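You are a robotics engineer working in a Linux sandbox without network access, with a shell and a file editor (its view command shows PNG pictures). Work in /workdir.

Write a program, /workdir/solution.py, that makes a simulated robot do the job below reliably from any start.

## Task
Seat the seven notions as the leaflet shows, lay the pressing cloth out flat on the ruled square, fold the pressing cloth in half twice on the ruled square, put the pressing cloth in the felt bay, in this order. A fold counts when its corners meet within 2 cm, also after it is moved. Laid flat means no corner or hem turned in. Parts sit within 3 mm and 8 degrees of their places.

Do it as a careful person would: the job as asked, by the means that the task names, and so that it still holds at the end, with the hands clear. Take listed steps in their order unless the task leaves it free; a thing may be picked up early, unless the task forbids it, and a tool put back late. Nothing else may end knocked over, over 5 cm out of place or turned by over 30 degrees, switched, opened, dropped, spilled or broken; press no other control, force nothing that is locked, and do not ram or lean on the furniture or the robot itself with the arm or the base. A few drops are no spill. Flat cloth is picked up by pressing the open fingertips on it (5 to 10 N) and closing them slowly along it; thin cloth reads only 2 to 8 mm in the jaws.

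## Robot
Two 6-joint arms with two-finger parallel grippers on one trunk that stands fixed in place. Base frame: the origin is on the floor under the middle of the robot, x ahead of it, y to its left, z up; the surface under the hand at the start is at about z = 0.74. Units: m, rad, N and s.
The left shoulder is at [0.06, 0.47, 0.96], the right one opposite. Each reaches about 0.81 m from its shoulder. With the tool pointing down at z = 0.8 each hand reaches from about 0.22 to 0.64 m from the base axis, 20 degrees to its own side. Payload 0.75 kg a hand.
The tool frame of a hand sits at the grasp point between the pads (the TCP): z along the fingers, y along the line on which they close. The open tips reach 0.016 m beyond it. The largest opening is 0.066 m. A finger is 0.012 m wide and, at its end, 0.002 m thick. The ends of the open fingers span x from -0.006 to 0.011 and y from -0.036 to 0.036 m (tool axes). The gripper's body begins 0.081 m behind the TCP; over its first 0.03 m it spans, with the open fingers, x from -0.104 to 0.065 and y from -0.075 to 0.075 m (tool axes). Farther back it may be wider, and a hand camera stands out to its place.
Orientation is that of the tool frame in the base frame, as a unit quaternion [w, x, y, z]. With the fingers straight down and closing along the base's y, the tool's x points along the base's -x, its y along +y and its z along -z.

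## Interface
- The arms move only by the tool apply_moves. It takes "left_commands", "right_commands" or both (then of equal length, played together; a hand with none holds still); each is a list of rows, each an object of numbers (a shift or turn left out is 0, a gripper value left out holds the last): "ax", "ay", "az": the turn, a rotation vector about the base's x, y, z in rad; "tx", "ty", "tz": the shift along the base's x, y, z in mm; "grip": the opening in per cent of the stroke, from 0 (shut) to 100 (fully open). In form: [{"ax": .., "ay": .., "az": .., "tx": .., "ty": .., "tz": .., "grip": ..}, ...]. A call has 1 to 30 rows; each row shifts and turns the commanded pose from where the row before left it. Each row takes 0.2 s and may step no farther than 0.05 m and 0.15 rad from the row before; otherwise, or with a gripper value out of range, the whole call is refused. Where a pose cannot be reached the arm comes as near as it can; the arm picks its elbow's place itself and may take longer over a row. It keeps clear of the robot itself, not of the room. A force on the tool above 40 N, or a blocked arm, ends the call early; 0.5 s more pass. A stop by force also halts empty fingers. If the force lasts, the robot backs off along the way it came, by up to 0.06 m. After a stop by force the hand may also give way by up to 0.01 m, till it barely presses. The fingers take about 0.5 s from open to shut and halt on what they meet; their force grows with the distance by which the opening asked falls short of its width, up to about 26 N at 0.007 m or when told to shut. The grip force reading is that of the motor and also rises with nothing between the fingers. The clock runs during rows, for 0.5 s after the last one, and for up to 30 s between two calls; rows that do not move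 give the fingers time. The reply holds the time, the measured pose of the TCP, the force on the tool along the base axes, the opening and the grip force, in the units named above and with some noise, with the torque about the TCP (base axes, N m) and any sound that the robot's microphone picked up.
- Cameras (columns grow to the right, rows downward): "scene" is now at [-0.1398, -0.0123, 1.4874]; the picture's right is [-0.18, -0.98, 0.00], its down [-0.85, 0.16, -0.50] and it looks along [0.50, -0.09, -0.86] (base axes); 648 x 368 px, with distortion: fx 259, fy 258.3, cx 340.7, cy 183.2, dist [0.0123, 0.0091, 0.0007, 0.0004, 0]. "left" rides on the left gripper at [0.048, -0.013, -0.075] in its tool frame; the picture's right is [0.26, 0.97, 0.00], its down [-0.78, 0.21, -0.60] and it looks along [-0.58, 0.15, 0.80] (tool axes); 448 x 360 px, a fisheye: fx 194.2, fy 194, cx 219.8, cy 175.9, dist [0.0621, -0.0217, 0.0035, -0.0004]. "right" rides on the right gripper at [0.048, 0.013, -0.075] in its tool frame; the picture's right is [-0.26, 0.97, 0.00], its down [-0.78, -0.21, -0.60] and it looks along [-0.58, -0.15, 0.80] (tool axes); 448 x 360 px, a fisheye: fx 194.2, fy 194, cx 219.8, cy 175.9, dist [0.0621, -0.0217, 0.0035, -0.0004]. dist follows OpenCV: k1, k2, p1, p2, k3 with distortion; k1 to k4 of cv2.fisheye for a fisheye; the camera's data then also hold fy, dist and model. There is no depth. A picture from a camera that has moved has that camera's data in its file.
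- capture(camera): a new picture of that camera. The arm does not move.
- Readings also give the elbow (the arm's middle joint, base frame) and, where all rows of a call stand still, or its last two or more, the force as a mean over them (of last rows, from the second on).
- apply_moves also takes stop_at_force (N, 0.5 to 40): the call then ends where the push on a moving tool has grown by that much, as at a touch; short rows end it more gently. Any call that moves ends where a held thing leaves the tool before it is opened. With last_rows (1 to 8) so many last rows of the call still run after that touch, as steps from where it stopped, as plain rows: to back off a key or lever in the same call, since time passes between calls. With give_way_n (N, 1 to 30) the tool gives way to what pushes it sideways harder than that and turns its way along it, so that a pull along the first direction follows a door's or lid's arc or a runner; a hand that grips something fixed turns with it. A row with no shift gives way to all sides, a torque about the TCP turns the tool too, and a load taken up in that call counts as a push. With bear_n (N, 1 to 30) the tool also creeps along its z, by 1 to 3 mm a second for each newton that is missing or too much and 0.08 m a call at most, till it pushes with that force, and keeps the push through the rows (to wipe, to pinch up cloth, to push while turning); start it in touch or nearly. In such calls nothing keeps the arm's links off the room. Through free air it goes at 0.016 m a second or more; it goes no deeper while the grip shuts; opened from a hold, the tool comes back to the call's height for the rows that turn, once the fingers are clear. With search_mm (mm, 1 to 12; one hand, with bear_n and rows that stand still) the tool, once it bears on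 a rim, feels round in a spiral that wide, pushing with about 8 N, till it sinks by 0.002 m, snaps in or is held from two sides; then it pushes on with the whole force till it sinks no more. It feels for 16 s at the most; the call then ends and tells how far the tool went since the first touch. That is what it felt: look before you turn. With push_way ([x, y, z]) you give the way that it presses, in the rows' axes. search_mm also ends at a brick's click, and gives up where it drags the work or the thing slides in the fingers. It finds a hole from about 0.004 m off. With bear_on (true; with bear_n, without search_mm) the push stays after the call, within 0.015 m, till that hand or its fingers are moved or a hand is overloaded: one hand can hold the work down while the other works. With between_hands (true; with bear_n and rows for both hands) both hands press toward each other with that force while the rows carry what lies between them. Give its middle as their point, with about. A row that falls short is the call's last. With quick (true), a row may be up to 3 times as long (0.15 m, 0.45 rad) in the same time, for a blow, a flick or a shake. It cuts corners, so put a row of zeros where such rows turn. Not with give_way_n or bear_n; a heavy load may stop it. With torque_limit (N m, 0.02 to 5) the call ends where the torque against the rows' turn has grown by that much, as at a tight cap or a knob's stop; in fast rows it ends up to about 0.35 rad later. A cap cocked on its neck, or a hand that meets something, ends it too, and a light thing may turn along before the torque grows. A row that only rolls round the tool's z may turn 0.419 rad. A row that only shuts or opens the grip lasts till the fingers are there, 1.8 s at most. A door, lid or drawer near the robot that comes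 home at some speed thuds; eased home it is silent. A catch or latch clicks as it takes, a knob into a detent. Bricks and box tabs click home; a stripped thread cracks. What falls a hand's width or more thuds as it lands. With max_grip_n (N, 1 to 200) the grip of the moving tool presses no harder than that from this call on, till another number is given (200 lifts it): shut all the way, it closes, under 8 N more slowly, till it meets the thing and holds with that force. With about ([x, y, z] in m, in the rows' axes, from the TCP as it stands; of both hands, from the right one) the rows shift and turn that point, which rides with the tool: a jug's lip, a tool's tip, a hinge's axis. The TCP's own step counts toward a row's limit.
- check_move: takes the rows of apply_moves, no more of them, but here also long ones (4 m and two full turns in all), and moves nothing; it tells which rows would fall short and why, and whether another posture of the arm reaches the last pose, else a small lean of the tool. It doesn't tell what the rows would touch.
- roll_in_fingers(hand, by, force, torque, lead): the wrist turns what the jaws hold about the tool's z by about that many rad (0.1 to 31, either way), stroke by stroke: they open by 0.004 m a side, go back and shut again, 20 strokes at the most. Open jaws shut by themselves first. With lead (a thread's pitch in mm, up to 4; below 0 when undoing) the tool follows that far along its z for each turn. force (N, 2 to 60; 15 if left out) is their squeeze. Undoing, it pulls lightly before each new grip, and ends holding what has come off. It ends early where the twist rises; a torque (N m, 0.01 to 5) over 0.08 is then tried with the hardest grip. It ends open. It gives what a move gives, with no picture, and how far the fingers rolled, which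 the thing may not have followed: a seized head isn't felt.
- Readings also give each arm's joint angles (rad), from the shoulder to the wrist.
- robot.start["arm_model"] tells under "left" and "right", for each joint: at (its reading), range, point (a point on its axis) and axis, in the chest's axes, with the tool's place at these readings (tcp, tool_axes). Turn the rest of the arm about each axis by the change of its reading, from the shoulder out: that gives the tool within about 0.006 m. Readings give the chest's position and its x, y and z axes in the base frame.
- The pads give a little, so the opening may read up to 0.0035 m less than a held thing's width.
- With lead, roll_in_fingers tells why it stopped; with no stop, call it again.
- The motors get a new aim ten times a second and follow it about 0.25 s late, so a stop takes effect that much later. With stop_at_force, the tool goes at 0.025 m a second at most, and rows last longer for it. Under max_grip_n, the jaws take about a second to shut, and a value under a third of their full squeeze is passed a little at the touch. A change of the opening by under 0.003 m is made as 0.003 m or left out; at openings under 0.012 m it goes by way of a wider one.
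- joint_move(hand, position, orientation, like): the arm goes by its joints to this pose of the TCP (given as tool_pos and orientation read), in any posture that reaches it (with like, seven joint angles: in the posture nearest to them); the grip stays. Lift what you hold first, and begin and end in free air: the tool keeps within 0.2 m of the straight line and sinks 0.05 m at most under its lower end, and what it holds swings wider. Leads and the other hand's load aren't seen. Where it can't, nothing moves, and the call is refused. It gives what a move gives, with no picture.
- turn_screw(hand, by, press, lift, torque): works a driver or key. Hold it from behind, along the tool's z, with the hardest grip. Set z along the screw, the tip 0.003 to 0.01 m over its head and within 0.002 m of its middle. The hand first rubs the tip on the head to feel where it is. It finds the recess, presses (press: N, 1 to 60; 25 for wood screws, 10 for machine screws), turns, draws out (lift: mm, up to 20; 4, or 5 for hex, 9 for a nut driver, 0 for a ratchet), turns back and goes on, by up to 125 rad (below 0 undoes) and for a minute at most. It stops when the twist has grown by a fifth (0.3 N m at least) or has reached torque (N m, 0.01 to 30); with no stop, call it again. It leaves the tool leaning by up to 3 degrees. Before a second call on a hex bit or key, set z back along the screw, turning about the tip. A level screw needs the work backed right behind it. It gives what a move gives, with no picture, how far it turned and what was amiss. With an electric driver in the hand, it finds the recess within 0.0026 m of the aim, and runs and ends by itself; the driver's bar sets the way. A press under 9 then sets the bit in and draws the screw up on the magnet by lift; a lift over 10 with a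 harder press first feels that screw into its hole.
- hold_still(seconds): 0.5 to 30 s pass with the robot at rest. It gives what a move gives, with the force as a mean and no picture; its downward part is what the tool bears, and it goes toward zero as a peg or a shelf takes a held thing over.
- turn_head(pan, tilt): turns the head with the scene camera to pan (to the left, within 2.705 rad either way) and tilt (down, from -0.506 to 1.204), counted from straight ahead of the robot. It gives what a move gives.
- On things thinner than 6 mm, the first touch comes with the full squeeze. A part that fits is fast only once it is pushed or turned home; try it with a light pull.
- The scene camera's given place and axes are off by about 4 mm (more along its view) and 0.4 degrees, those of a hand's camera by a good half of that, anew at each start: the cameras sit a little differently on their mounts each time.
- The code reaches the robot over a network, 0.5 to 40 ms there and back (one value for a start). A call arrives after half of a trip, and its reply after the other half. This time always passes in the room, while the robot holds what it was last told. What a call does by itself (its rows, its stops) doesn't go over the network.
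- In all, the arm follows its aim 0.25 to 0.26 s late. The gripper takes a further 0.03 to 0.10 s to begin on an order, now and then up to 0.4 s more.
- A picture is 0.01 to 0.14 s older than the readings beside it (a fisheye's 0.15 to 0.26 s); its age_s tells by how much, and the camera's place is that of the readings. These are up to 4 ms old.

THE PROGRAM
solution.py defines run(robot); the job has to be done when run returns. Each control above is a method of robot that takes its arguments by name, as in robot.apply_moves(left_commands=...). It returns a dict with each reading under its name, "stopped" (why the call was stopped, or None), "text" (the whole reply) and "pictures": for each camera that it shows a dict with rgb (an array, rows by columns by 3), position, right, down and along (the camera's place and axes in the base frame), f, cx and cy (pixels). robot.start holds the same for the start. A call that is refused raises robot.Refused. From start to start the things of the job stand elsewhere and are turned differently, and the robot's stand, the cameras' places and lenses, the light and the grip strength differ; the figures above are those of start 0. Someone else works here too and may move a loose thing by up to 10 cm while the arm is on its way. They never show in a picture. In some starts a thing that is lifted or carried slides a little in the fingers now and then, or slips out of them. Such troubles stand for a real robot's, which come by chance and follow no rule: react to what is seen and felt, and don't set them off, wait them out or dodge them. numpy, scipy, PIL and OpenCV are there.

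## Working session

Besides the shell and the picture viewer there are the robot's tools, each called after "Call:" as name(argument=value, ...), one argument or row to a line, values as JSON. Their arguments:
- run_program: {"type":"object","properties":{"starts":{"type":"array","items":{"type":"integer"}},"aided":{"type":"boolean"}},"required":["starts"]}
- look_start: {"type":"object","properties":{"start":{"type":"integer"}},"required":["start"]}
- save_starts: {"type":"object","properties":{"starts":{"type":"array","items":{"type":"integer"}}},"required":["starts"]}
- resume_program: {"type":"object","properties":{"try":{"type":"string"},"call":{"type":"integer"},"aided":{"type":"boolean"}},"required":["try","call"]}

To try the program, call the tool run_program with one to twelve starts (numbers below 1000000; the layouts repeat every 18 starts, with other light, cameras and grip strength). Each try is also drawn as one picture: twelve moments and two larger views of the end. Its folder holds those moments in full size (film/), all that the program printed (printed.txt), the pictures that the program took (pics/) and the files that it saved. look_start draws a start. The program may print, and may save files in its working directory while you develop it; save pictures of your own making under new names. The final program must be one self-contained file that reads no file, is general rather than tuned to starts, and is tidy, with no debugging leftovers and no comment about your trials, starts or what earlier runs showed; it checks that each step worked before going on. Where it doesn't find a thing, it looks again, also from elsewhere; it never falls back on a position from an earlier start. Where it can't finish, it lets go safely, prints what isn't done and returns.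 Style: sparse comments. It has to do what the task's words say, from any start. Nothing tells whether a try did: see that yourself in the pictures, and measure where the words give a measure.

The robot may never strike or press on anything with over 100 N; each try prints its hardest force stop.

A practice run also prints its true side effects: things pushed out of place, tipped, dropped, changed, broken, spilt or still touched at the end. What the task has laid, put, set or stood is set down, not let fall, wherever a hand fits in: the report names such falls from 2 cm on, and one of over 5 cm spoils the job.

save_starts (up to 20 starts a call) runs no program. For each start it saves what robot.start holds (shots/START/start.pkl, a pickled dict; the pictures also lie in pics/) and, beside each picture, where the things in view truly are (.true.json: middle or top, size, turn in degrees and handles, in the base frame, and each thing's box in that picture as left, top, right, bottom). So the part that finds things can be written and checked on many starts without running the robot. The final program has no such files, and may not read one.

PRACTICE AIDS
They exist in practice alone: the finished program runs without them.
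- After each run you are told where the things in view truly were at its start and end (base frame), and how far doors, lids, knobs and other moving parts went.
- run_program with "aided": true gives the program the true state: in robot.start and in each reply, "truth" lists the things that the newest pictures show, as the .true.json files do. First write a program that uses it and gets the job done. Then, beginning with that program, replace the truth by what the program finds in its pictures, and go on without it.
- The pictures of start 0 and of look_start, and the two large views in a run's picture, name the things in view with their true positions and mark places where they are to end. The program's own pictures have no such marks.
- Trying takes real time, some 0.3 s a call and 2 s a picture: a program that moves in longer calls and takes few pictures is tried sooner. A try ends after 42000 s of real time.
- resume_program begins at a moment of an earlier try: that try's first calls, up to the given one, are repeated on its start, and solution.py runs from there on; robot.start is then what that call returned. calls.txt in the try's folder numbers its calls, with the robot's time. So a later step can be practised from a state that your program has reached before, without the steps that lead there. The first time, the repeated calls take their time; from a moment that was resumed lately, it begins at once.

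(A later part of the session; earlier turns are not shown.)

View /workdir/view/a.png

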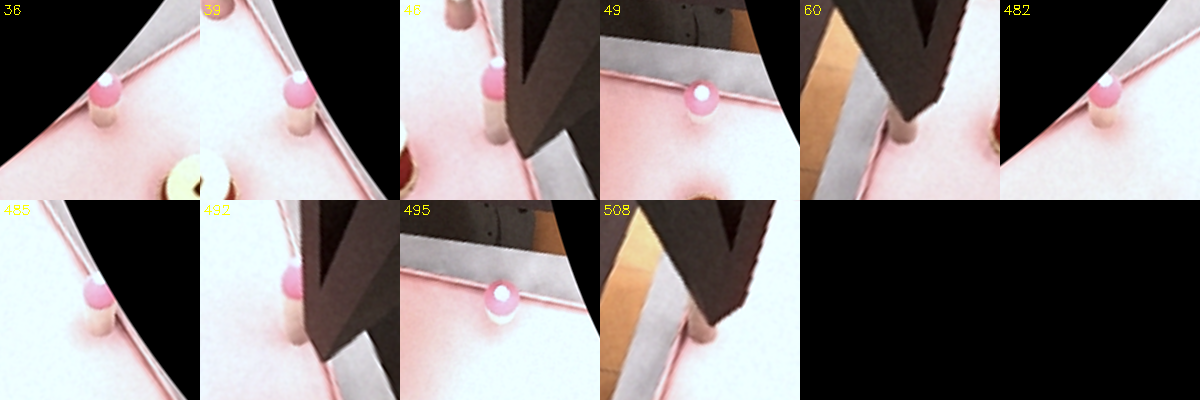

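```bash
cd /workdir && cat >> t_find.py <<'E'
for rings in (n.rings.copy(),np.array([[0,7],[11,16]])/1e3,np.array([[2,7],[11,15]])/1e3):
  n.rings=rings
  responses, seen = map(np.array, zip(*(n.response(view, plan) for view in V)))
  responses = np.sort(np.where(seen, ndimage.maximum_filter(responses, (1, 3, 3)), -9), 0)[::-1][:3]
  weights = (responses > -9) * np.array([0.6, 0.3, 0.1])[:len(responses), None, None]
  mean = blur((responses * weights).sum(0) / (weights.sum(0) + 0.1), 1)
  peaks = np.argwhere((mean == ndimage.maximum_filter(mean, int(0.02 / plan.cell))) & (mean > 0.1))
  for i in map(tuple,peaks):
    print(plan.points[i]-c,mean[i],[(round(f.shown,2).item(),round(f.share,2).item()) for v in V for f in [n.fit(v,v.clear,Pose(plan.points[i],np.eye(3)),[0.003, 0.003, 0.001, 0, 0, 0], [4, 2, 2])] if f.shown>0.7])
E
python3 t_find.py 202_start62 chalk 480 600 | tail -8; ls *.py | tr '\n' ' '
```

```text
[ 0.0005 -0.04   -0.001 ] 0.30344066 [(0.98, 0.29), (1.0, 0.15), (1.0, 0.33), (1.0, 0.48), (1.0, 0.26)]
[ 0.0005 -0.001  -0.001 ] 0.4884635 [(0.78, 0.84), (0.78, 0.76), (1.0, 1.0), (1.0, 0.7), (1.0, 0.27)]
[ 0.008   0.0395 -0.001 ] 0.10018854 [(1.0, 0.22), (1.0, 0.23), (0.82, 0.17), (0.81, 0.15), (1.0, 0.42), (0.76, 0.24)]
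[ 0.023  -0.0085 -0.001 ] 0.10461014 [(1.0, 0.06), (1.0, 0.0), (1.0, 0.0), (1.0, 0.0), (1.0, 0.46), (0.75, 0.23)]
[ 0.0005 -0.04   -0.001 ] 0.29754466 [(0.98, 0.29), (1.0, 0.15), (1.0, 0.33), (1.0, 0.48), (1.0, 0.26)]
[ 0.0005  0.0005 -0.001 ] 0.526587 [(0.78, 0.84), (0.78, 0.76), (1.0, 1.0), (1.0, 0.72), (1.0, 0.31)]
[ 0.0095  0.029  -0.001 ] 0.10077407 [(1.0, 0.2), (0.9, 0.16), (1.0, 0.17), (1.0, 0.42), (0.83, 0.24)]
[ 0.023  -0.0085 -0.001 ] 0.10906855 [(1.0, 0.06), (1.0, 0.0), (1.0, 0.0), (1.0, 0.0), (1.0, 0.46), (0.75, 0.23)]
build.py cm.py common.py cs.py cu.py dev.py devhook.py e.py e1.py e10.py e11.py e12.py e13.py e14.py e15.py e16.py e17.py e18.py e19.py e2.py e20.py e21.py e22.py e23.py e24.py e25.py e26.py e27.py e28.py e29.py e3.py e30.py e31.py e32.py e33.py e34.py e35.py e36.py e37.py e38.py e39.py e4.py e40.py e41.py e42.py e43.py e44.py e45.py e46.py e47.py e48.py e49.py e5.py e50.py e51.py e52.py e53.py e54.py e55.py e56.py e57.py e58.py e59.py e6.py e60.py e61.py e62.py e63.py e64.py e65.py e66.py e67.py e68.py e7.py e70.py e71.py e72.py e73.py e74.py e75.py e76.py e77.py e78.py e79.py e8.py e80.py e81.py e82.py e83.py e84.py e85.py e86.py e87.py e88.py e9.py ep.py fs.py geo.py hf.py hv.py hw.py hw2.py hw3.py hw4.py hz.py kin.py last.py matfit.py mont.py nv.py plot.py sh.py sheet.py solution.py sp.py st.py st2.py t1.py t62.py t_all.py t_ang.py t_arch.py t_c1.py t_cand.py t_cloth.py t_det.py t_det2.py t_det3.py t_diag.py t_drag.py t_enc.py t_f1.py t_find.py t_finger.py t_fl.py t_flat.py t_flip.py t_hand.py t_hold.py t_hold2.py t_init.py t_land.py t_lim.py t_mat.py t_pen.py t_pen2.py t_pin.py t_pink.py t_prof.py t_prof2.py t_prof3.py t_reach.py t_roll.py t_spot.py t_spot2.py t_tab.py t_tab2.py t_tape.py t_thim.py t_thim2.py t_tray.py t_tray2.py t_tray3.py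 t_z.py tilt.py tr.py tr2.py tr3.py tv.py zc.py zk.py zn.py zs.py 
```

```bash
cd /workdir && python3 t_find.py 202_start62 chalk 480 600 | sed -n 6,9p | cut -c1-150; cat t_det3.py; cat t_pen2.py | head -30
```

```text
[]
[-0.001 -0.04  -0.001] 0.36781186 [(0.88, 0.32), (1.0, 0.15), (1.0, 0.27), (1.0, 0.48), (1.0, 0.26)]
[ 0.0005 -0.0055 -0.001 ] 0.53729916 [(0.72, 0.29), (1.0, 0.28), (1.0, 0.7), (1.0, 0.23)]
[ 0.008   0.0395 -0.001 ] 0.12921327 [(1.0, 0.22), (1.0, 0.23), (0.82, 0.17), (0.81, 0.15), (1.0, 0.42), (0.76, 0.24)]
from dev import *
import glob,os
class R: pass
for r in sorted(glob.glob('runs/08[56]*'))+['runs/084_start0','runs/084_start7','runs/084_start11']:
    r=os.path.basename(r); V=[v for v in views(r) if v.fisheye]; cur=[]
    for v in V:
        if 'find_notions' in v.tag or 'clear_look<find_n' in v.tag: v.clear=in_clear(v); cur.append(v)
        elif cur: break
    rig=R(); rig.mat=v.mat; c=tpos(cur[0],'felt bay','top'); rig.tray=flat_pose(c[0]-0.065,c[1],0,TABLE+BOARD)
    plan=floor_plan(rig); row=[]
    for k in (3,len(cur)):
        N=the_notions(); identify(N,cur[:k],plan)
        row.append([None if n.pose is None else int(1e3*length((n.pose.p-tpos(cur[k-1],m))[:2])) for n,m in zip(N,NAMES)])
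    n=N[6]
    print(r,len(cur),row,[(round(a,2),int(1e3*length((p.p-tpos(cur[-1],NAMES[6]))[:2]))) for a,p in sightings(n,cur,plan,8)])
from dev import *
class R: pass
data=pickle.load(open('tape.pkl','rb')); ims=[]; A=[]
def r2(r,g,b): return rose(r,g,b)*(b<1.15*r)
def r3(r,g,b): return np.maximum(r + np.minimum(b,2*r-b) - 2 * g - 3 * np.maximum(g - b, 0),0) / (r + g + 20) / 0.2
def r4(r,g,b): return np.maximum(r + np.minimum(b,2*r-b) - 2 * g - 3 * np.maximum(g - b, 0),0) / (r + g + 20) / 0.15
for r,cur,near in data:
  for v in cur: v.rgb=v.rgb.astype(np.float32); v.clear=in_clear(v)
  row=[]; i=6
  for cue in rose,r2,r3,r4:
    n=the_notions()[i]; n.cue=cue
    rig=R(); rig.mat=cur[0].mat; c=tpos(cur[0],'felt bay','top'); rig.tray=flat_pose(c[0]-0.065,c[1],0,TABLE+BOARD)
    plan=floor_plan(rig); T=tpos(cur[-1],NAMES[i])
    responses, seen = map(np.array, zip(*(n.response(view, plan) for view in cur)))
    responses = np.sort(np.where(seen, ndimage.maximum_filter(responses, (1, 3, 3)), -9), 0)[::-1][:3]
    weights = (responses > -9) * np.array([0.6, 0.3, 0.1])[:len(responses), None, None]
    mean = blur((responses * weights).sum(0) / (weights.sum(0) + 0.1), 1)
    peaks = np.argwhere((mean == ndimage.maximum_filter(mean, int(0.02 / plan.cell))) & (mean > 0.1))
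    P=sorted(map(tuple, peaks), key=lambda index: -mean[index])
    k=int(np.argmin([length((plan.points[p]-T)[:2]) for p in P])); row.append((k,len(P),round(float(mean[P[k]]),2),int(1e3*length((plan.points[P[k]]-T)[:2]))))
  A.append(row)
A=np.array(A); print(np.percentile(A,[0,50,90,100],0).transpose(1,2,0).reshape(4,-1).round(2))
```

```bash
cd /workdir && cat src/g_cloth.py
```

```text
INSET = 0.022
CHANCE = np.random.default_rng(0)


def surroundings(rig):
    leaflet = rig.mat * Pose([MAT[0] / 2, 0, 0], turn([0, 0.35, 0]))
    return [PLATFORM, Solid(leaflet, [0, -0.24, 0], [0.05, 0.26, 0.29])] + rig.fixtures


def touching(p, yaw, lean):
    """The pose in which both fingertips touch the level of p, on either side of it."""
    R = tool_axes(yaw, lean * heading(yaw)[:2])
    return Pose(p - R @ [0.001, 0, TIP] + UP * 0.005 * abs(np.sin(lean)), R)


def pinch_pose(arm, p, ridge, width, solids, stray=0.45):
    """The easiest pose that pinches up a ridge through p, with its cost; None if there is none."""
    ridge = arm.outward(p) + wrap(ridge - arm.outward(p), np.pi)
    options = sorted(((lean ** 2 + 3 * off ** 2 + 0.1 * (ridge + off - arm.outward(p)) ** 2, ridge + off, lean)
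                      for off in np.linspace(-stray, stray, 7) for lean in np.radians(np.arange(-19, 39, 3.8))))
    for cost, yaw, lean in options:
        pose = touching(p, yaw, lean)
        if arm.reaches(pose) and clearance(pose, width, solids) > 0.005:
            pose.cost = cost
            return pose
    return None


def corner_pose(arm, corner, way, solids):
    """Two of the cloth's corners fold along their diagonal; the others buckle there and are pinched square to the hem."""
    if corner.folds_diagonally:
        return pinch_pose(arm, at_height(corner.p + INSET * corner.inward, TABLE), bearing(corner.inward), 0.05, solids)
    hem, ridge = (turn(UP * sense * way * arm.side * np.pi / 4) @ corner.inward for sense in (1, -1))
    return pinch_pose(arm, at_height(corner.p + 0.03 * hem + 0.015 * ridge, TABLE), bearing(ridge), 0.05, solids, 0.15)


def way_to_lay(a, b):
    """1 if cloth held by these corners, a on the left, lies as it is when drawn away from the robot; else -1."""
    return 1 if np.cross(b.p - a.p, a.inward + b.inward)[2] < 0 else -1


def holds_cloth(arm):
    return 0.0007 < arm.width < 0.012


def press(rig, poses, widths, load=6.5):
    above = {arm: pose.shifted(UP * 0.008) for arm, pose in poses.items()}
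    rig.move({arm: [pose.shifted(UP * 0.03), pose] for arm, pose in above.items()}, 0.02, widths)
    rig.settle(above, 0.0015, 4)
    return rig.play({arm: [pose.shifted(UP * z) for z in (0.005, 0.002, 0, 0, 0)] for arm, pose in poses.items()},
                    loads=np.array([0, 0, 0, 0.5, 1]) * load)


def gather(rig, poses, width, load):
    """Shuts the fingers along the cloth under pressure, which a stopped call takes off."""
    press(rig, poses, dict.fromkeys(poses, width), load)
    rig.pause()
    for _ in range(6):
        if rig.grip(dict.fromkeys(poses, 0.0), int(max(arm.width for arm in poses) / 0.006) + 1):
            return
        rig.play({arm: [arm.pose.shifted(UP * (pose.p[2] - arm.pose.p[2]))] * 2 for arm, pose in poses.items()}, loads=load)


def pinch(rig, poses, width):
    """A narrow, light pinch takes the top layer alone, a wide one takes all that lies under the fingers."""
    gather(rig, poses, width, 130 * width)
    rig.move({arm: arm.pose.shifted(UP * 0.02) for arm in poses}, 0.008)
    return all(holds_cloth(arm) for arm in poses)


def survey(rig):
    rig.park(*rig.arms)
    rig.pause()
    return ClothMap(rig.scene(), rig.mat, free=rig.free)


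def close_map(rig, arm, height=0.001):
    return ClothMap(look_on_mat(rig, arm), rig.mat, 0.001, height, rig.free)


def hover(rig, poses, width=OPENING):
    """Takes the hands to where their cameras have these poses' fingertips in clear view."""
    routes = {}
    for arm, pose in poses.items():
        spot = pose.shifted(UP * 0.075)
        routes[arm] = [arm.pose.shifted(UP * np.clip(0.86 - arm.pose.p[2], 0, 0.2)), spot.shifted(UP * 0.05), spot]
    rig.move(routes, 0.035, dict.fromkeys(poses, width))


def corner_near(rig, arm, p, within=0.03):
    corners = close_map(rig, arm).corners(p, within)
    return corners[0] if corners else None


def fingertip(arm, p, yaw=None):
    """The pose in which the shut fingers end at p."""
    lean = arm.lean_to_reach(p + UP * TIP) - np.clip((0.26 - p[0]) / 0.04, 0, 1) * np.array([0.25, 0])
    R = tool_axes(arm.outward(p) if yaw is None else yaw, lean)
    return Pose(p - R @ [0.001, 0, TIP] + UP * 0.005 * np.sin(length(lean)), R)


def can_touch(arm, p):
    return length(arm.lean_to_reach(p + UP * TIP)) < 0.6 and p[0] > 0.21


def put_finger(rig, arm, p, load=6.0):
    pose = fingertip(arm, p)
    rig.go(arm, [arm.pose.shifted(UP * np.clip(0.84 - arm.pose.p[2], 0, 0.2)), pose.shifted(UP * 0.08),
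                 pose.shifted(UP * 0.03)], width=0.0, within=0.003)
    return rig.play({arm: [pose.shifted(UP * z) for z in (0.022, 0.012, 0.005, 0.001, 0, 0)]},
                    loads=np.array([0, 0, 0, 0, 0.5, 1]) * load)


def stroke(rig, arm, route, load=6.0, step=0.012):
    points = np.concatenate([np.linspace(a, b, int(length(b - a) / step) + 2)[1:] for a, b in zip(route, route[1:])])
    poses = [fingertip(arm, p) for p in itertools.takewhile(lambda p: can_touch(arm, p), points)]
    return bool(poses) and rig.play({arm: poses}, loads=load)


def lift(rig, *arms, by=0.05):
    rig.move({arm: arm.pose.shifted(UP * by) for arm in arms}, 0.02)


def release_cloth(rig, arms, away=np.zeros(3)):
    """Lets go and lifts the hands, shutting them to feel whether cloth has clung to a finger."""
    for width in (0.034, 0.05, OPENING):
        rig.let_go(arms, width)
        rig.move({arm: [arm.pose.shifted(away + UP * 0.025), arm.pose.shifted(2 * away + UP * 0.06)] for arm in arms}, 0.015)
        rig.grip(dict.fromkeys(arms, 0.0))
        arms = [arm for arm in arms if holds_cloth(arm)]
        if not arms:
            return
        rig.move({arm: arm.pose.shifted(-2 * away - UP * 0.055) for arm in arms}, 0.015)


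def put_down(rig):
    """Lowers whatever cloth the hands hold and lets go of it."""
    arms = [arm for arm in rig.arms if arm.width < 0.014]
    low = {arm: arm.pose.shifted(UP * (TABLE + 0.025 - tip_of(arm)[2])) for arm in arms if holds_cloth(arm)}
    low = {arm: pose for arm, pose in low.items() if pose.p[2] < arm.pose.p[2] and pose(hand_points(0))[:, 2].min() > TABLE + 0.015}
    if low:
        rig.move(low, 0.015)
    if arms:
        release_cloth(rig, arms)


def slide(rig, route):
    """Draws the cloth along under a fingertip, with the arm that gets farthest and pulls rather than pushes."""
    def ease(arm):
        points = np.linspace(route[0], route[-1], 12)
        reached = len(list(itertools.takewhile(lambda p: can_touch(arm, p), points)))
        return reached - length(arm.lean_to_reach(route[-1] + UP * TIP))

    arm = max(rig.arms, key=ease)
    if can_touch(arm, route[0]):
        rig.make_way(arm)
        if put_finger(rig, arm, route[0]):
            stroke(rig, arm, route)
        lift(rig, arm)


def shift_cloth(rig, local, shift):
    """Slides the cloth, known by points on it in the mat's frame, by its leading side."""
    across = np.abs((local - local.mean(0)) @ [shift[1], -shift[0]]) / length(shift)
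    depth = local @ unit(shift)
    lane = across < max(0.03, across.min() + 0.01)
    start = local[lane & (depth > depth[lane].max() - 0.025)].mean(0) - 0.008 * unit(shift)
    end = np.clip(start + shift, [-0.17, 2 * rig.cloth_y - 0.17], [0.16, 0.2])
    gate = [[0.09, 0.15]] if start[1] > 0.22 else []
    slide(rig, [rig.mat([x, y, 0]) for x, y in [start] + gate + [end]])


def shift_corner(rig, corner, shift):
    """Slides a corner by the point nearest to it that a fingertip reaches."""
    spots = [at_height(corner.p + depth * corner.inward, TABLE) for depth in np.arange(0.04, 0.14, 0.01)]
    start = next((p for p in spots if any(can_touch(arm, p) for arm in rig.arms)), spots[-1])
    slide(rig, [start, start + shift])


def shake_out(rig, spots):
    """Pinches the cloth up at the first of these spots that a hand gets to and lays it trailing on the ruled square."""
    for spot, arm in itertools.product(spots, rig.arms[::-1]):
        pose = pinch_pose(arm, spot, 0.0, 0.04, surroundings(rig), 1.5)
        if pose is not None:
            hover(rig, {arm: pose})
            look_on_mat(rig, arm)
            if pinch(rig, {arm: pose}, 0.04):
                route = [cloth_place(rig)([0, arm.side * y, z]) for y, z in ((-0.1, 0.36), (-0.04, 0.25), (0.13, 0.02))]
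                rig.move({arm: [arm.over(p) for p in [spot + UP * 0.36] + route]}, 0.018)
            release_cloth(rig, [arm])
            return
    raise Failed("the cloth lies where the fingers do not get to it")


def bring_onto_mat(rig, middle, within):
    for _ in range(8):
        cloth = survey(rig)
        checks = find_checks(cloth.view, rig.mat)
        if checks is not None and rig.tray.local(checks.mean(0))[1] < 0.125:
            spots = sorted(checks, key=lambda p: length(p - rig.tray(BAY)))
            shake_out(rig, [at_height(p, rig.tray.p[2]) for p in spots[::20]])
        elif checks is not None:
            local = rig.mat.local(checks)[:, :2]
            shift = np.add(middle, [0, rig.cloth_y]) - (local.min(0) + local.max(0)) / 2
            if length(shift) < within:
                return cloth
            shift_cloth(rig, local, shift * (1 + 0.015 / length(shift)))
    raise Failed("the cloth could not be brought onto the ruled square")


def held_at(rig, x, z, inward, slack):
    """Both hands with a hem, x ahead of the middle of the ruled square and z above it.

    inward is the angle from the x axis at which the diagonals run into the cloth from the held corners.
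    """
    poses = {}
    for arm in rig.arms:
        p = rig.mat([x, rig.cloth_y + arm.side * (CLOTH / 2 - arm.inset - slack), z])
        lean = arm.lean_to_reach(p + UP * 0.01, REACH + 0.005)
        lean = lean if length(lean) > 0.25 else 0.25 * heading(arm.outward(p))[:2]
        yaw = arm.outward(p) + np.clip(wrap(arm.twist - arm.side * inward - arm.outward(p)), -1.6, 1.6)
        R = tool_axes(yaw, lean)
        poses[arm] = Pose(p - R @ [0, 0, TIP - 0.004], R)
    return poses


def carry_hem(rig, stations, step=0.018):
    stations = [held_at(rig, *station) for station in stations]
    return rig.move({arm: [station[arm] for station in stations] for arm in rig.arms}, step)


def choose_pair(rig, cloth):
    """Two points of the outline for the left and right hand, and the shift that brings both within reach.

    Neighbouring corners come first. Cloth that has been handled is doubled on the side by which it hung, so that
    side comes last, and chance keeps a choice that did not help from being made for ever.
    """
    solids, options = surroundings(rig), []
    room = max(0.0, rig.mat.local(cloth.plan.points[cloth.mask])[:, 0].min(initial=0) + 0.21)
    shifts = [shift for shift in lattice(*[np.arange(-3, 4) * 0.03] * 2, [0]) if shift[0] >= -room]
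    for pair in itertools.permutations(cloth.corners()[:6], 2):
        a, b = pair
        span = length(a.p - b.p)
        if not 0.06 < span < CLOTH + 0.02 or a.p[1] < b.p[1] - 0.04:
            continue
        doubt = a.misfit + b.misfit + (0 if a.next_to(b) else 0.7 + 3 * abs(span - 0.27)) + 0.6 * (way_to_lay(a, b) < 0)
        if rig.folded_side is not None:
            side = unit((a.p + b.p) / 2 - cloth.plan.points[cloth.mask].mean(0))
            doubt += 4 * abs(span - 0.28) + max(0.0, side @ rig.folded_side) ** 4 + 0.6 * CHANCE.random()
        for shift in sorted(shifts, key=lambda shift: length(shift) + abs(shift @ unit(a.p - b.p))):
            moved = [Corner(corner.p + shift, corner.hems, corner.blue, corner.misfit) for corner in pair]
            if length(shift) and any((np.abs(rig.mat.local(c.p)[:2]) > MAT / 2 - 0.02).any() for c in moved):
                continue
            poses = [corner_pose(arm, corner, way_to_lay(a, b), solids) for arm, corner in zip(rig.arms, moved)]
            if None not in poses:
                options.append((doubt + poses[0].cost + poses[1].cost + 6 * length(shift), a, b, shift))
                break
    return min(options, key=lambda option: option[0])[1:] if options else None


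def take_corner(rig, arm, corner, way, solids):
    for width in [0.05] * 4 if rig.folded_side is None else (0.035, 0.039, 0.044, 0.05):
        pose = corner_pose(arm, corner, way, solids) or arm.over(at_height(corner.p, TABLE + TIP))
        hover(rig, {arm: pose})
        seen = corner_near(rig, arm, corner.p, 0.09)
        if seen is None:
            return False
        moved, corner = length(seen.p - corner.p), seen
        pose = corner_pose(arm, corner, way, solids)
        if moved > 0.035:
            continue
        if pose is None:
            return False
        if pinch(rig, {arm: pose}, width if corner.folds_diagonally else min(width, 0.044)):
            arm.twist = yaw_and_lean(pose.R)[0] - bearing(corner.inward)
            arm.inset = 0.025 if corner.folds_diagonally else 0.041
            return True
    return False


def take_two_corners(rig, a, b, way):
    """Takes the corners one after the other; the first is lifted aside to make room for the other hand."""
    orders = []
    for (first, own), (second, other) in itertools.permutations(zip(rig.arms, (a, b))):
        aside = other.p + 0.235 * unit(unit(own.p - other.p) + [0, 1.2 * first.side, 0])
        if length(a.p - b.p) > 0.235 and a.p[1] - b.p[1] > 0.19:
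            aside = own.p
        orders.append((length(aside - rig.mat.p), first, own, aside, second, other))
    _, first, own, aside, second, other = min(orders, key=lambda order: order[0])
    if not take_corner(rig, first, own, way, surroundings(rig)):
        return False
    if aside is not own.p:
        yaw = yaw_and_lean(first.pose.R)[0]
        rig.move({first: [first.over(p + UP * 0.06, yaw) for p in (own.p, aside)]}, 0.015)
    return take_corner(rig, second, other, way, surroundings(rig) + hand_solids(first.pose)) and holds_cloth(first)


def cloth_place(rig):
    """Where the spread cloth is to lie: on the ruled square, with its corners in reach."""
    return rig.mat * flat_pose(max(0.412 - rig.mat.p[0], -0.008), rig.cloth_y, 0, 0)


def draw_along(rig, paths):
    """Presses shut fingertips on the cloth and takes it along these paths."""
    starts = {arm: path[0] for arm, path in paths.items()}
    if any(length(arm.pose.p - start.p) > 0.06 for arm, start in starts.items()):
        hover(rig, starts, 0.0)
    done = press(rig, starts, dict.fromkeys(starts, 0.0)) and rig.play(paths, loads=6.0)
    lift(rig, *paths)
    return done


def lay_out(rig, way):
    """Lets the cloth hang from both hands and lays it down trailing, away from the robot if way is 1."""
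    inward = np.pi / 2 + way * np.pi / 4
    start = max(0.21 - rig.mat.p[0], -0.24) if way > 0 else -0.16
    end = way * rig.mat.local(cloth_place(rig).p)[0] + 0.132
    x = np.clip(rig.mat.local((rig.left.pose.p + rig.right.pose.p) / 2)[0], -0.1, 0.05)
    if not carry_hem(rig, [(x, 0.12, inward, 0.005)]):
        return False
    slack = (CLOTH - rig.left.inset - rig.right.inset - length(tip_of(rig.left) - tip_of(rig.right))) / 2
    if slack > 0.017:
        carry_hem(rig, [(x, 0.12, inward, min(2 * slack, 0.06))])
    else:
        slack = 0.0
    if not carry_hem(rig, [(x, 0.315, inward, slack), (way * start, 0.31, inward, slack)]):
        return False
    rig.pause(1.0)
    path = [(0, 0.285), (0.13, 0.27), (0.25, 0.255), (0.43, 0.22), (0.55, 0.195), (0.71, 0.144), (0.87, 0.082), (0.96, 0.033), (1, 0.01)]
    carry_hem(rig, [(way * (start + t * (end - start)), z, inward, slack) for t, z in path], 0.014)
    return not slack and all(tip_of(arm)[2] < TABLE + 0.04 for arm in rig.arms)


def spread_pinches(rig, way):
    """Lets go of the laid cloth and draws the two pinched corners apart."""
    ahead, left = way * rig.mat.R[:, 0], rig.mat.R[:, 1]
    spots = {arm: at_height(tip_of(arm), TABLE) - 0.012 * ahead for arm in rig.arms}
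    release_cloth(rig, rig.arms, 0.01 * ahead)
    paths = {arm: [fingertip(arm, spot + t * 0.016 * arm.side * left) for t in np.linspace(0, 1, 7)] for arm, spot in spots.items()}
    rig.move({arm: path[0].shifted(UP * 0.045) for arm, path in paths.items()})
    draw_along(rig, paths)


def close_look(rig, arm, corner):
    """The corner as the hand's camera shows it from above."""
    hover(rig, {arm: fingertip(arm, corner.p + 0.01 * corner.inward)})
    return close_map(rig, arm).square_corner(corner) or corner


def sweep_out(rig, arm, corner, pin):
    """Brushes a corner that is turned over outward, while the other hand holds the cloth down."""
    other = rig.right if arm is rig.left else rig.left
    put_finger(rig, other, pin)
    start, end = (corner.p + depth * corner.inward + UP * 0.0035 for depth in (2 * corner.short + 0.025, 0.012))
    pose = fingertip(arm, start)
    rig.go(arm, [pose.shifted(UP * 0.06), pose.shifted(UP * 0.02), pose], 0.02, width=0.013, within=0.001)
    stroke(rig, arm, [start, end], 0, 0.005)
    rig.play({arm: [fingertip(arm, at_height(end, TABLE))] * 4}, loads=np.array([2, 5, 6, 6]))
    lift(rig, arm, other)
    rig.park(other)


def draw_out(rig, arm, corner, pin):
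    """Pushes a pleat back off the tip that lies under it and draws that tip out, while the other hand holds the cloth down."""
    other = rig.right if arm is rig.left else rig.left
    put_finger(rig, other, pin, 8.0)
    start, deep, end = (at_height(corner.p + depth * corner.inward, TABLE) for depth in (corner.short - 0.012, corner.short + 0.024, 0.0))
    pose = fingertip(arm, start + UP * 0.004)
    rig.go(arm, [pose.shifted(UP * 0.06), pose.shifted(UP * 0.02), pose], 0.02, width=0.0, within=0.001)
    stroke(rig, arm, [start + UP * 0.004, deep + UP * 0.004], 0, 0.005)
    rig.play({arm: [fingertip(arm, deep)] * 4}, loads=np.array([2, 4, 5, 5]))
    stroke(rig, arm, [deep, end], 5.0, 0.005)
    lift(rig, arm, other)
    rig.park(other)


def sides_of(corners):
    """The lengths of the near, right, far and left side."""
    return np.array([length(a.p - b.p) for a, b in zip(corners, corners[1:] + corners[:1])])


def middle_of(corners):
    return at_height(np.mean([corner.p for corner in corners], 0), TABLE)


def lengthwise(corners):
    return unit(corners[2].p + corners[3].p - corners[0].p - corners[1].p)


def square_up(rig, cloth):
    """Slides the spread cloth to its place under two fingertips; False if it lies there already."""
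    corners = cloth.sheet()
    now = Pose(middle_of(corners), turn(UP * bearing(lengthwise(corners))))
    twist = now.twist_to(cloth_place(rig))
    if length(twist[:2]) < (0.025 if cloth.enclosed > 0.93 else 0.01) and abs(twist[5]) < 0.12:
        return False
    draw_along(rig, {arm: [fingertip(arm, now.nudged(1.1 * t * twist)([0, arm.side * (0.115 + min(0.004, 0.02 * t)), 0]))
                           for t in np.linspace(0, 1, 20)] for arm in rig.arms})
    return True


def smooth(rig):
    """The spread cloth once no corner is turned in; None if brushing does not get it flat."""
    swept, slides = [0] * 4, 0
    while True:
        cloth = survey(rig)
        corners = cloth.sheet()
        if corners is None or cloth.area < 0.72 * CLOTH ** 2:
            return None
        if slides < 3 and square_up(rig, cloth):
            slides += 1
            continue
        for i in np.argsort([-corner.short for corner in corners]):
            arm, corner = rig.left if i in (0, 3) else rig.right, corners[i]
            if corner.short > 0.008:
                rig.make_way(arm)
                corner = close_look(rig, arm, corner)
            if corner.short > (0.01 if swept[i] else 0.007) and corner.missing > (50e-6, 140e-6, 170e-6, 200e-6)[swept[i]]:
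                break
        else:
            return cloth if cloth.area > 0.87 * CLOTH ** 2 and cloth.dent(corners) < 0.014 else None
        if swept[i] == 3:
            return None
        swept[i] += 1
        flatten = draw_out if corner.missing > 0.0009 else sweep_out
        flatten(rig, arm, corner, (corners[3 - i].p + corners[i ^ 1].p * 2 + corners[i ^ 2].p * 3) / 6)


def hang_and_lay(rig):
    cloth = bring_onto_mat(rig, [np.interp(rig.mat.p[0], [0.45, 0.5], [-0.025, -0.045]), -0.02], 0.025)
    if cloth.area > 0.72 * CLOTH ** 2:
        rig.folded_side = None
    for _ in range(3):
        pair = choose_pair(rig, cloth)
        if pair is None:
            shake_out(rig, [at_height(p, TABLE) for p in [c.p + INSET * c.inward for c in cloth.corners()] + list(cloth.rim[::40])])
            return False
        a, b, shift = pair
        way = way_to_lay(a, b)
        if not length(shift):
            break
        for arm, corner in zip(rig.arms, (a, b)):
            if corner_pose(arm, corner, way, surroundings(rig)) is None:
                shift_corner(rig, corner, shift * 1.3)
        cloth = survey(rig)
    done = take_two_corners(rig, a, b, way) and lay_out(rig, way)
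    rig.folded_side = way * rig.mat.R[:, 0]
    if done:
        spread_pinches(rig, way)
    else:
        put_down(rig)
    return done
```

```bash
cd /workdir && ./lg.sh 202 145 seated 110 150
```

```text
 504 t 691.8 seated
 [[73,526,1],[60,380,0],[178,367,1],[189,516,1]] top 49 []
513 shift_cloth None [0.0,24.6]
523 shift_cloth None [0.0,0.0]
526 choose_pair ([([-47,160],(0,0),0.3),([122,85],(0,1),0.28)],([0.,0.,0.])) [0.0,0.0]
538 pinch right [90. 72. 1.] yaw 86 lean 8 drift [ 0. 1. 19.] w 0.0017 True
551 pinch left [-21. 143. 0.] yaw -86 lean 0 drift [-4. 1. 11.] w 0.0014 True
551 take_two_corners True [1.4,1.7]
556 lay_out True [1.4,1.7]
 diags seen [395,412] true [416. 358.] [279. 282. 272. 265.]
577 square_up True [0.0,0.0]
 diags seen [398,408] true [416. 358.] [279. 282. 272. 265.]
580 square_up False [0.0,0.0]
583 close_look ([-143,143],14,166) [66.1,0.0]
596 sweep_out None [13.4,0.0]
 diags seen [398,423] true [414. 373.] [283. 289. 276. 267.]
599 square_up False [13.4,0.0]
602 close_look ([-155,156],19,198) [66.1,0.0]
615 sweep_out None [12.9,0.0]
 diags seen [389,425] true [407. 383.] [287. 289. 277. 265.]
618 square_up False [12.9,0.0]
621 close_look ([147,-124],15,318) [12.9,65.8]
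632 sweep_out None [0.0,13.2]
 diags seen [390,425] true [407. 381.] [287. 289. 275. 264.]
635 square_up False [0.0,13.2]
638 close_look ([151,-126],18,385) [0.0,65.8]
651 sweep_out None [0.0,12.9]
 diags seen [390,423] true [407. 378.] [288. 289. 271. 263.]
654 square_up False [0.0,12.9]
657 close_look ([156,-124],18,396) [0.0,65.8]
670 sweep_out None [0.0,13.2]
 diags seen [390,424] true [407. 377.] [288. 290. 269. 263.]
673 square_up False [0.0,13.2]
676 close_look ([151,-126],21,467) [0.0,66.1]
 676 t 1027.7 flat
 [[132,164,8],[-156,153,14],[-142,-137,1],[124,-99,2]] top 14 []
 area 0.94 1.0 14 [([-161,158],12),([-137,-133],-2),([156,-123],19),([128,153],-8)]
679 choose_pair ([([-152,157],(1,0),0.38),([135,161],(0,0),0.57)],([0.,0.,0.])) [0.0,66.1]
 [call 689 stop] stopped in row 6 (right hand): the held thing left the tool; the commanded pose is now the measured one []
692 pinch right [121. 151. 3.] yaw 53 lean 30 drift [-8. -1. 9.] w 0.0014 True
704 pinch left [-106. 124. 1.] yaw -32 lean 8 drift [-1. 1. 15.] w 0.0017 True
704 take_two_corners True [1.7,1.4]
709 lay_out True [1.1,1.7]
 diags seen [422,402] true [395. 261.] [288. 129. 271. 269.]
733 square_up True [0.0,0.0]
 diags seen [413,389] true [372. 255.] [290. 93. 271. 265.]
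745 square_up True [0.0,0.0]
 748 t 1172.0 flat
 [[139,-122,8],[-23,119,1],[-108,156,1],[-126,-114,2]] top 25 [92]
 area 0.709 1.0 92 [([-105,149],-4),([-152,-137],19),([131,-125],-5),([163,130],0)]
756 shift_cloth None [0.0,0.0]
759 choose_pair ([([-127,111],(1,1),0.21),([-127,-188],(0,0),1.51)],([0.,0.,0.])) [0.0,0.0]
771 pinch left [-112. 93. 0.] yaw -52 lean 0 drift [ 1. -3. 18.] w 0.0017 True
783 pinch right [-137. -137. 0.] yaw 18 lean 0 drift [ 5. 6. 22.] w 0.0014 True
783 take_two_corners True [1.7,1.4]
 [call 787 stop] stopped in row 16 (right hand): the held thing left the tool; the commanded pose is now the measured one []
787 lay_out False [1.7,0.0]
 791 t 1254.2 hang
 [[127,-126,4],[94,169,4],[-1,160,1],[5,29,6]] top 50 [95]
800 shift_cloth None [0.0,0.0]
803 choose_pair ([([63,120],(1,0),0.88),([-100,-136],(0,0),1.3)],([0.,0.,0.])) [0.0,0.0]
815 pinch left [ 45. 109. 3.] yaw 9 lean 30 drift [-0. 1. 15.] w 0.0017 True
827 take_two_corners False [1.7,65.8]
 830 t 1326.9 hang
 [[50,-198,6],[60,101,6],[-30,169,2],[-75,-45,5]] top 35 []
Not done: folding the cloth and stowing it (dev limit).
```

```bash
cd /workdir && python3 - <<'E'
from dev import *
for s in 145,146,147:
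    V=[v for v in views(f'202_start{s}') if not v.fisheye]
    print(s,[(i,v.call) for i,v in enumerate(V)])
E
./lg.sh 202 146 seated 45 150; python3 st2.py 202_start145:4+5+6+8+11,202_start146:4+5+6+7+8 5 320
```

```text
145 [(0, 4), (1, 504), (2, 506), (3, 516), (4, 526), (5, 570), (6, 580), (7, 599), (8, 618), (9, 635), (10, 654), (11, 673), (12, 679), (13, 724), (14, 736), (15, 748), (16, 750), (17, 759), (18, 794), (19, 803)]
146 [(0, 4), (1, 491), (2, 493), (3, 502), (4, 512), (5, 521), (6, 564), (7, 584), (8, 604), (9, 624), (10, 630), (11, 685), (12, 694), (13, 745), (14, 748), (15, 757)]
147 [(0, 4), (1, 468), (2, 470), (3, 479), (4, 487), (5, 496), (6, 539), (7, 558), (8, 575), (9, 601), (10, 615), (11, 627), (12, 667), (13, 681), (14, 684), (15, 694), (16, 704), (17, 738), (18, 748), (19, 769), (20, 779), (21, 789)]
 491 t 708.2 seated
 [[73,526,1],[60,380,0],[178,367,1],[189,516,1]] top 49 []
499 shift_cloth None [0.0,24.8]
509 shift_cloth None [0.0,0.0]
518 shift_cloth None [0.0,0.0]
521 choose_pair ([([-143,149],(0,0),0.22),([86,141],(0,1),0.13)],([0.,0.,0.])) [0.0,0.0]
533 pinch right [ 58. 118. 3.] yaw 93 lean 34 drift [-1. -0. 19.] w 0.0019 True
545 pinch left [-148. 122. 0.] yaw -26 lean 0 drift [ 2. -1. 18.] w 0.0015 True
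545 take_two_corners True [1.5,1.9]
550 lay_out True [1.5,1.9]
 diags seen [407,417] true [367. 330.] [182. 249. 290. 280.]
564 square_up False [0.0,0.0]
567 close_look ([-129,168],50,3409) [65.9,0.0]
581 draw_out None [0.0,0.0]
 diags seen [408,418] true [367. 317.] [174. 244. 290. 280.]
584 square_up False [0.0,0.0]
587 close_look ([-130,169],60,3933) [65.9,0.0]
601 draw_out None [0.0,0.0]
 diags seen [406,419] true [367. 311.] [171. 242. 290. 280.]
604 square_up False [0.0,0.0]
607 close_look ([-133,167],63,4014) [65.9,0.0]
621 draw_out None [0.0,0.0]
 diags seen [405,417] true [367. 309.] [169. 241. 290. 281.]
624 square_up False [0.0,0.0]
627 close_look ([-132,166],63,4030) [65.9,0.0]
 627 t 982.9 flat
 [[105,146,1],[-60,108,1],[-155,-113,1],[134,-133,1]] top 25 []
 area 0.828 1.0 57 [([-132,166],63),([-149,-109],-2),([147,-144],13),([168,142],33)]
630 choose_pair ([([-113,108],(1,0),1.27),([-155,-113],(1,1),0.26)],([0.,0.,0.])) [65.9,0.0]
642 pinch left [-100. 85. 1.] yaw -55 lean 8 drift [-3. 2. 11.] w 0.0026 True
658 pinch right [-185. -48. 1.] yaw 104 lean 11 drift [ 3. 3. 23.] w 0.0 False
668 pinch right [-184. -53. 1.] yaw 100 lean 8 drift [ 3. 1. 21.] w 0.0 False
678 pinch right [-182. -64. 0.] yaw 94 lean 4 drift [ 4. 1. 20.] w 0.0 False
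678 take_two_corners False [2.6,0.0]
 682 t 1083.2 hang
 [[40,144,1],[-124,134,0],[-218,-20,-48],[-8,-132,1]] top 30 []
691 shift_cloth None [0.0,0.0]
694 choose_pair ([([-108,119],(0,0),1.48),([113,116],(0,0),1.1)],([0.,0.,0.])) [0.0,0.0]
706 pinch right [105. 107. 3.] yaw 72 lean 34 drift [-2. -2. 17.] w 0.0081 True
725 pinch left [-59. 81. 2.] yaw -89 lean 15 drift [ 2. -2. 20.] w 0.003 True
725 take_two_corners True [3.0,8.1]
730 lay_out True [3.0,1.9]
 745 t 1208.8 flat
 [[156,-108,1],[140,130,1],[-79,155,1],[-76,51,10]] top 31 []
 area 0.686 0.8 81 [([-119,205],47),([-118,-112],0),([154,-111],3),([153,207],31)]
```

View /workdir/view/a.png

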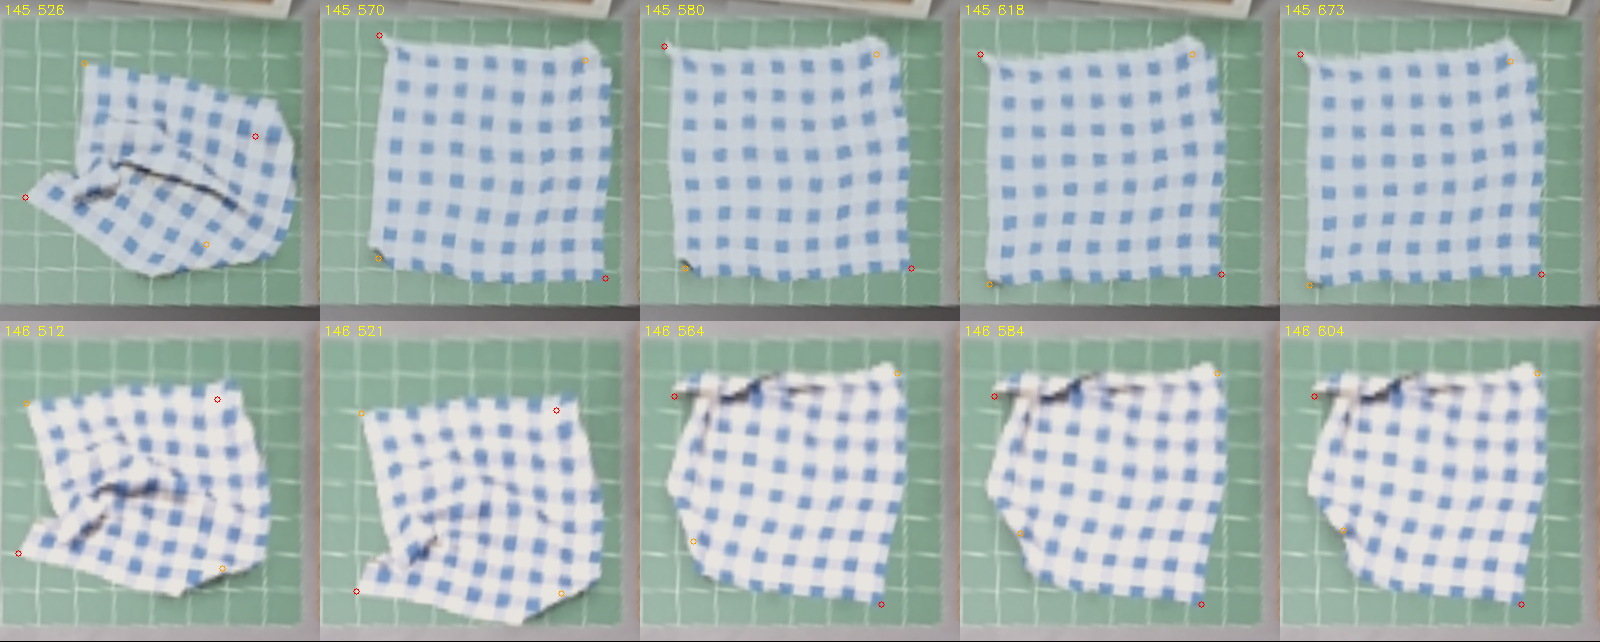

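```bash
cd /workdir && cat > t_gap.py <<'E'
import re,glob,sys,numpy as np,itertools
np.set_printoptions(precision=1,suppress=True,linewidth=200)
A={}
for r in sys.argv[1].split(','):
  for f in sorted(glob.glob(f'runs/{r}_start*/log.txt')):
    L=open(f).read().split('\n'); rows=[]
    for i,l in enumerate(L):
        m=re.match(r'== call (\d+) t \S+ (turn|f2|q|stowed)$',l)
        if m and '[[' in L[i+1]:
            T=np.array(eval(L[i+1].split(' top')[0]),float); rows.append((m[2],T))
    if not rows or rows[-1][0]!='stowed': continue
    k=max(i for i,x in enumerate(rows) if x[0]=='f2'); tu=[x for x in rows[:k] if x[0]=='turn'][-1][1]; rows=rows[k:]
    st={'f2':rows[0][1],'taut':rows[1][1],'slid':rows[-2][1],'bay':rows[-1][1]}
    out=f'{f[5:8]}/{f[14:-8]:3} f1 {(tu[1]-tu[0])[:2]} {(tu[2]-tu[3])[:2]}'
    for n,T in st.items():
        D=T[1:]-T[0]
        if n in('slid','bay'): D=np.c_[D[:,1],-D[:,0],D[:,2]]
        g=max(np.linalg.norm(a-b) for a,b in itertools.combinations(T,2))
        A.setdefault(n,[]).append(np.r_[D.ravel(),g]); out+=f' |{n} '+' '.join(','.join(str(int(x)) for x in d) for d in D)+f' ={g:.0f}'
    print(re.sub(r' +',' ',out.replace('.','')))
for n,a in A.items(): print(n,np.mean(a,0),np.std(a,0))
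E
python3 t_gap.py 194,198,202
```

```text
194/54 f1 [-4 5] [-2 1] |f2 -5,4,-7 -5,5,-1 -2,8,-1 =9 |taut -5,4,-7 -5,5,-1 -2,8,-1 =9 |slid -3,5,-6 0,12,-1 0,8,-1 =12 |bay -6,3,-7 -8,8,-1 -5,9,-2 =11
194/56 f1 [1 3] [ 2 -3] |f2 -1,4,-7 0,8,5 4,-4,2 =13 |taut -1,4,-7 0,8,5 4,-4,2 =13 |slid -1,5,-5 2,5,1 3,-5,3 =13 |bay -4,4,-4 -10,-3,3 -5,-9,3 =15
194/57 f1 [-18 6] [-20 21] |f2 -13,5,-7 -6,21,-3 -12,11,0 =22 |taut -13,5,-7 -6,21,-3 -12,11,0 =22 |slid -14,2,-7 -9,18,-3 -13,9,0 =20 |bay -12,4,-8 -11,8,-1 -10,10,-1 =15
194/58 f1 [-11 4] [-14 10] |f2 -13,3,-5 10,12,2 6,-1,2 =26 |taut -13,3,-5 10,12,2 6,-1,2 =26 |slid -13,1,-5 8,11,2 5,-2,1 =24 |bay -15,1,-1 10,4,3 8,-4,2 =25
194/59 f1 [1 5] [0 0] |f2 -1,4,-5 -12,15,18 -5,-3,1 =28 |taut -1,4,-5 -12,15,18 -5,-3,1 =28 |slid -1,4,-5 -12,15,18 -6,-3,1 =28 |bay -5,2,-6 -19,8,15 -5,-1,1 =26
194/60 f1 [1 0] [-6 1] |f2 -3,-1,-7 1,9,0 4,6,-2 =13 |taut -3,-1,-7 1,9,0 4,6,-2 =13 |slid -5,0,-4 1,12,2 4,6,0 =15 |bay -6,0,-4 -5,11,2 -2,8,0 =13
194/61 f1 [-13 -17] [-14 -1] |f2 -10,-15,-4 -15,-12,1 -18,-13,0 =22 |taut -10,-15,-4 -15,-12,1 -18,-13,0 =22 |slid -12,-12,-4 -14,-8,0 -18,-10,-1 =21 |bay -10,-13,-3 -11,-15,-1 -13,-10,-2 =19
194/63 f1 [-1 1] [0 2] |f2 -3,3,0 -3,7,10 0,4,4 =13 |taut -3,3,0 -3,7,10 0,4,4 =13 |slid -4,3,0 -6,4,5 0,4,4 =9 |bay -7,1,-1 -11,4,4 -4,7,4 =12
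194/64 f1 [-4 5] [-3 2] |f2 -5,4,-5 -3,2,1 -3,-2,0 =8 |taut -5,4,-5 -3,2,1 -3,-2,0 =8 |slid -4,4,-5 -4,2,1 -2,-2,0 =8 |bay -1,6,-3 -8,-3,2 -4,-4,1 =12
198/57 f1 [-3 7] [-4 0] |f2 -6,5,-6 -3,12,-1 -1,1,1 =12 |taut -6,5,-4 0,9,11 -1,0,1 =17 |slid -8,4,-4 1,8,0 -1,0,0 =11 |bay -9,5,-4 -8,7,0 -9,3,-1 =11
198/58 f1 [0 8] [-5 -1] |f2 -4,5,0 -5,11,12 -5,6,4 =17 |taut -6,5,0 -8,3,12 -7,6,4 =15 |slid -6,4,0 -6,2,4 -6,4,3 =8 |bay -8,5,0 -10,5,6 -9,9,4 =13
198/59 f1 [-3 6] [-2 3] |f2 -6,5,0 -6,5,5 1,1,3 =9 |taut -7,5,0 -1,-2,2 3,-3,1 =13 |slid -7,5,0 -1,0,4 3,-4,1 =13 |bay -9,5,0 -17,-2,3 -8,-1,3 =17
198/61 f1 [1 2] [-1 -5] |f2 -4,-1,-7 -5,4,5 -3,4,1 =13 |taut -5,1,-4 -1,-6,4 -2,0,4 =11 |slid -5,1,-4 -1,-3,2 -2,0,2 =8 |bay -6,2,-5 -12,-1,1 -10,4,1 =12
198/66 f1 [-6 5] [-6 0] |f2 -8,3,-4 -6,9,18 -7,-3,1 =23 |taut -8,3,-2 -5,5,19 -4,-5,1 =21 |slid -8,3,-3 -12,0,17 -6,-5,0 =21 |bay -9,4,-6 -18,6,13 -14,0,-2 =23
198/67 f1 [-4 -1] [-12 16] |f2 -3,1,0 4,16,0 -9,1,6 =21 |taut -5,1,-1 7,5,5 -14,1,6 =21 |slid -5,1,0 3,8,2 -12,5,3 =15 |bay -4,2,0 0,7,3 -13,9,3 =16
198/68 f1 [-2 5] [-1 -2] |f2 -3,3,0 6,19,1 10,9,1 =20 |taut -4,4,0 13,8,0 10,6,0 =17 |slid -6,4,0 11,9,1 9,6,0 =18 |bay 12,8,0 1,-4,2 10,1,1 =16
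198/70 f1 [2 5] [3 1] |f2 1,4,-3 3,9,0 5,8,-2 =10 |taut 1,6,-2 5,3,0 6,5,-1 =8 |slid 1,5,-2 5,4,1 6,4,0 =7 |bay 4,6,-2 -2,-2,2 9,2,-1 =12
198/74 f1 [-8 4] [-6 1] |f2 -7,2,-5 5,9,-2 5,7,-3 =14 |taut -8,3,-3 4,5,-1 4,7,-1 =13 |slid -8,3,-4 6,6,-1 5,6,-2 =15 |bay -4,3,-5 3,10,-2 6,9,-4 =12
202/144 f1 [-5 4] [-3 -3] |f2 -7,3,-5 -9,10,1 -6,4,1 =13 |taut -7,4,-3 -7,7,1 -6,3,1 =10 |slid -6,6,-3 -4,11,1 -6,5,1 =12 |bay -9,4,-4 -12,8,1 -9,6,0 =14
202/150 f1 [-6 5] [-10 -11] |f2 -6,6,0 3,3,21 2,-1,7 =23 |taut -6,6,-1 7,-5,8 2,-1,6 =19 |slid -6,5,0 -3,-7,9 -4,-3,7 =15 |bay -5,5,0 -17,-1,15 -9,1,7 =23
202/151 f1 [2 4] [-2 1] |f2 -2,3,-8 -5,7,1 -4,-5,2 =13 |taut -4,3,-2 -1,2,3 -3,-6,0 =9 |slid -4,4,-2 -1,4,4 -4,-6,1 =11 |bay -3,4,-5 -14,-4,0 -4,-5,0 =15
202/65 f1 [ 7 -1] [-2 -5] |f2 0,3,-9 3,0,7 4,1,6 =17 |taut -3,4,0 5,-9,6 4,-10,6 =17 |slid -3,3,0 5,-9,6 4,-11,6 =17 |bay 15,10,-3 4,-16,3 2,-16,2 =29
202/66 f1 [-5 4] [-9 3] |f2 -6,2,0 8,8,3 4,-1,5 =16 |taut -7,2,0 7,6,2 3,-2,3 =15 |slid -6,3,0 4,3,3 2,-4,3 =11 |bay -7,3,0 -9,4,4 -9,-1,3 =11
202/69 f1 [-1 5] [0 2] |f2 -1,3,-2 11,16,0 14,15,-2 =21 |taut -2,4,-1 17,8,0 17,10,-1 =20 |slid -2,4,0 18,5,1 18,4,0 =20 |bay -8,4,0 8,-5,1 17,0,0 =25
f2 [-4.8  2.4 -4.  -1.2  8.5  4.3 -0.7  2.2  1.5 16.5] [3.6 4.  3.  6.6 6.7 6.6 7.  5.9 2.7 5.5]
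taut [-5.5  2.8 -2.9  0.4  4.4  4.4 -0.6  0.7  1.5 15.8] [3.4 4.  2.5 7.5 7.2 5.7 7.5 6.  2.3 5.5]
slid [-5.7  2.8 -2.6 -0.4  4.7  3.3 -0.9  0.2  1.3 14.7] [3.6 3.4 2.3 7.4 6.8 4.9 7.5 5.5 2.1 5.4]
bay [-4.8  3.2 -3.  -7.3  1.4  3.2 -3.8  1.1  0.9 16.6] [6.6 4.  2.5 7.9 7.1 4.6 8.1 6.7 2.4 5.5]
```

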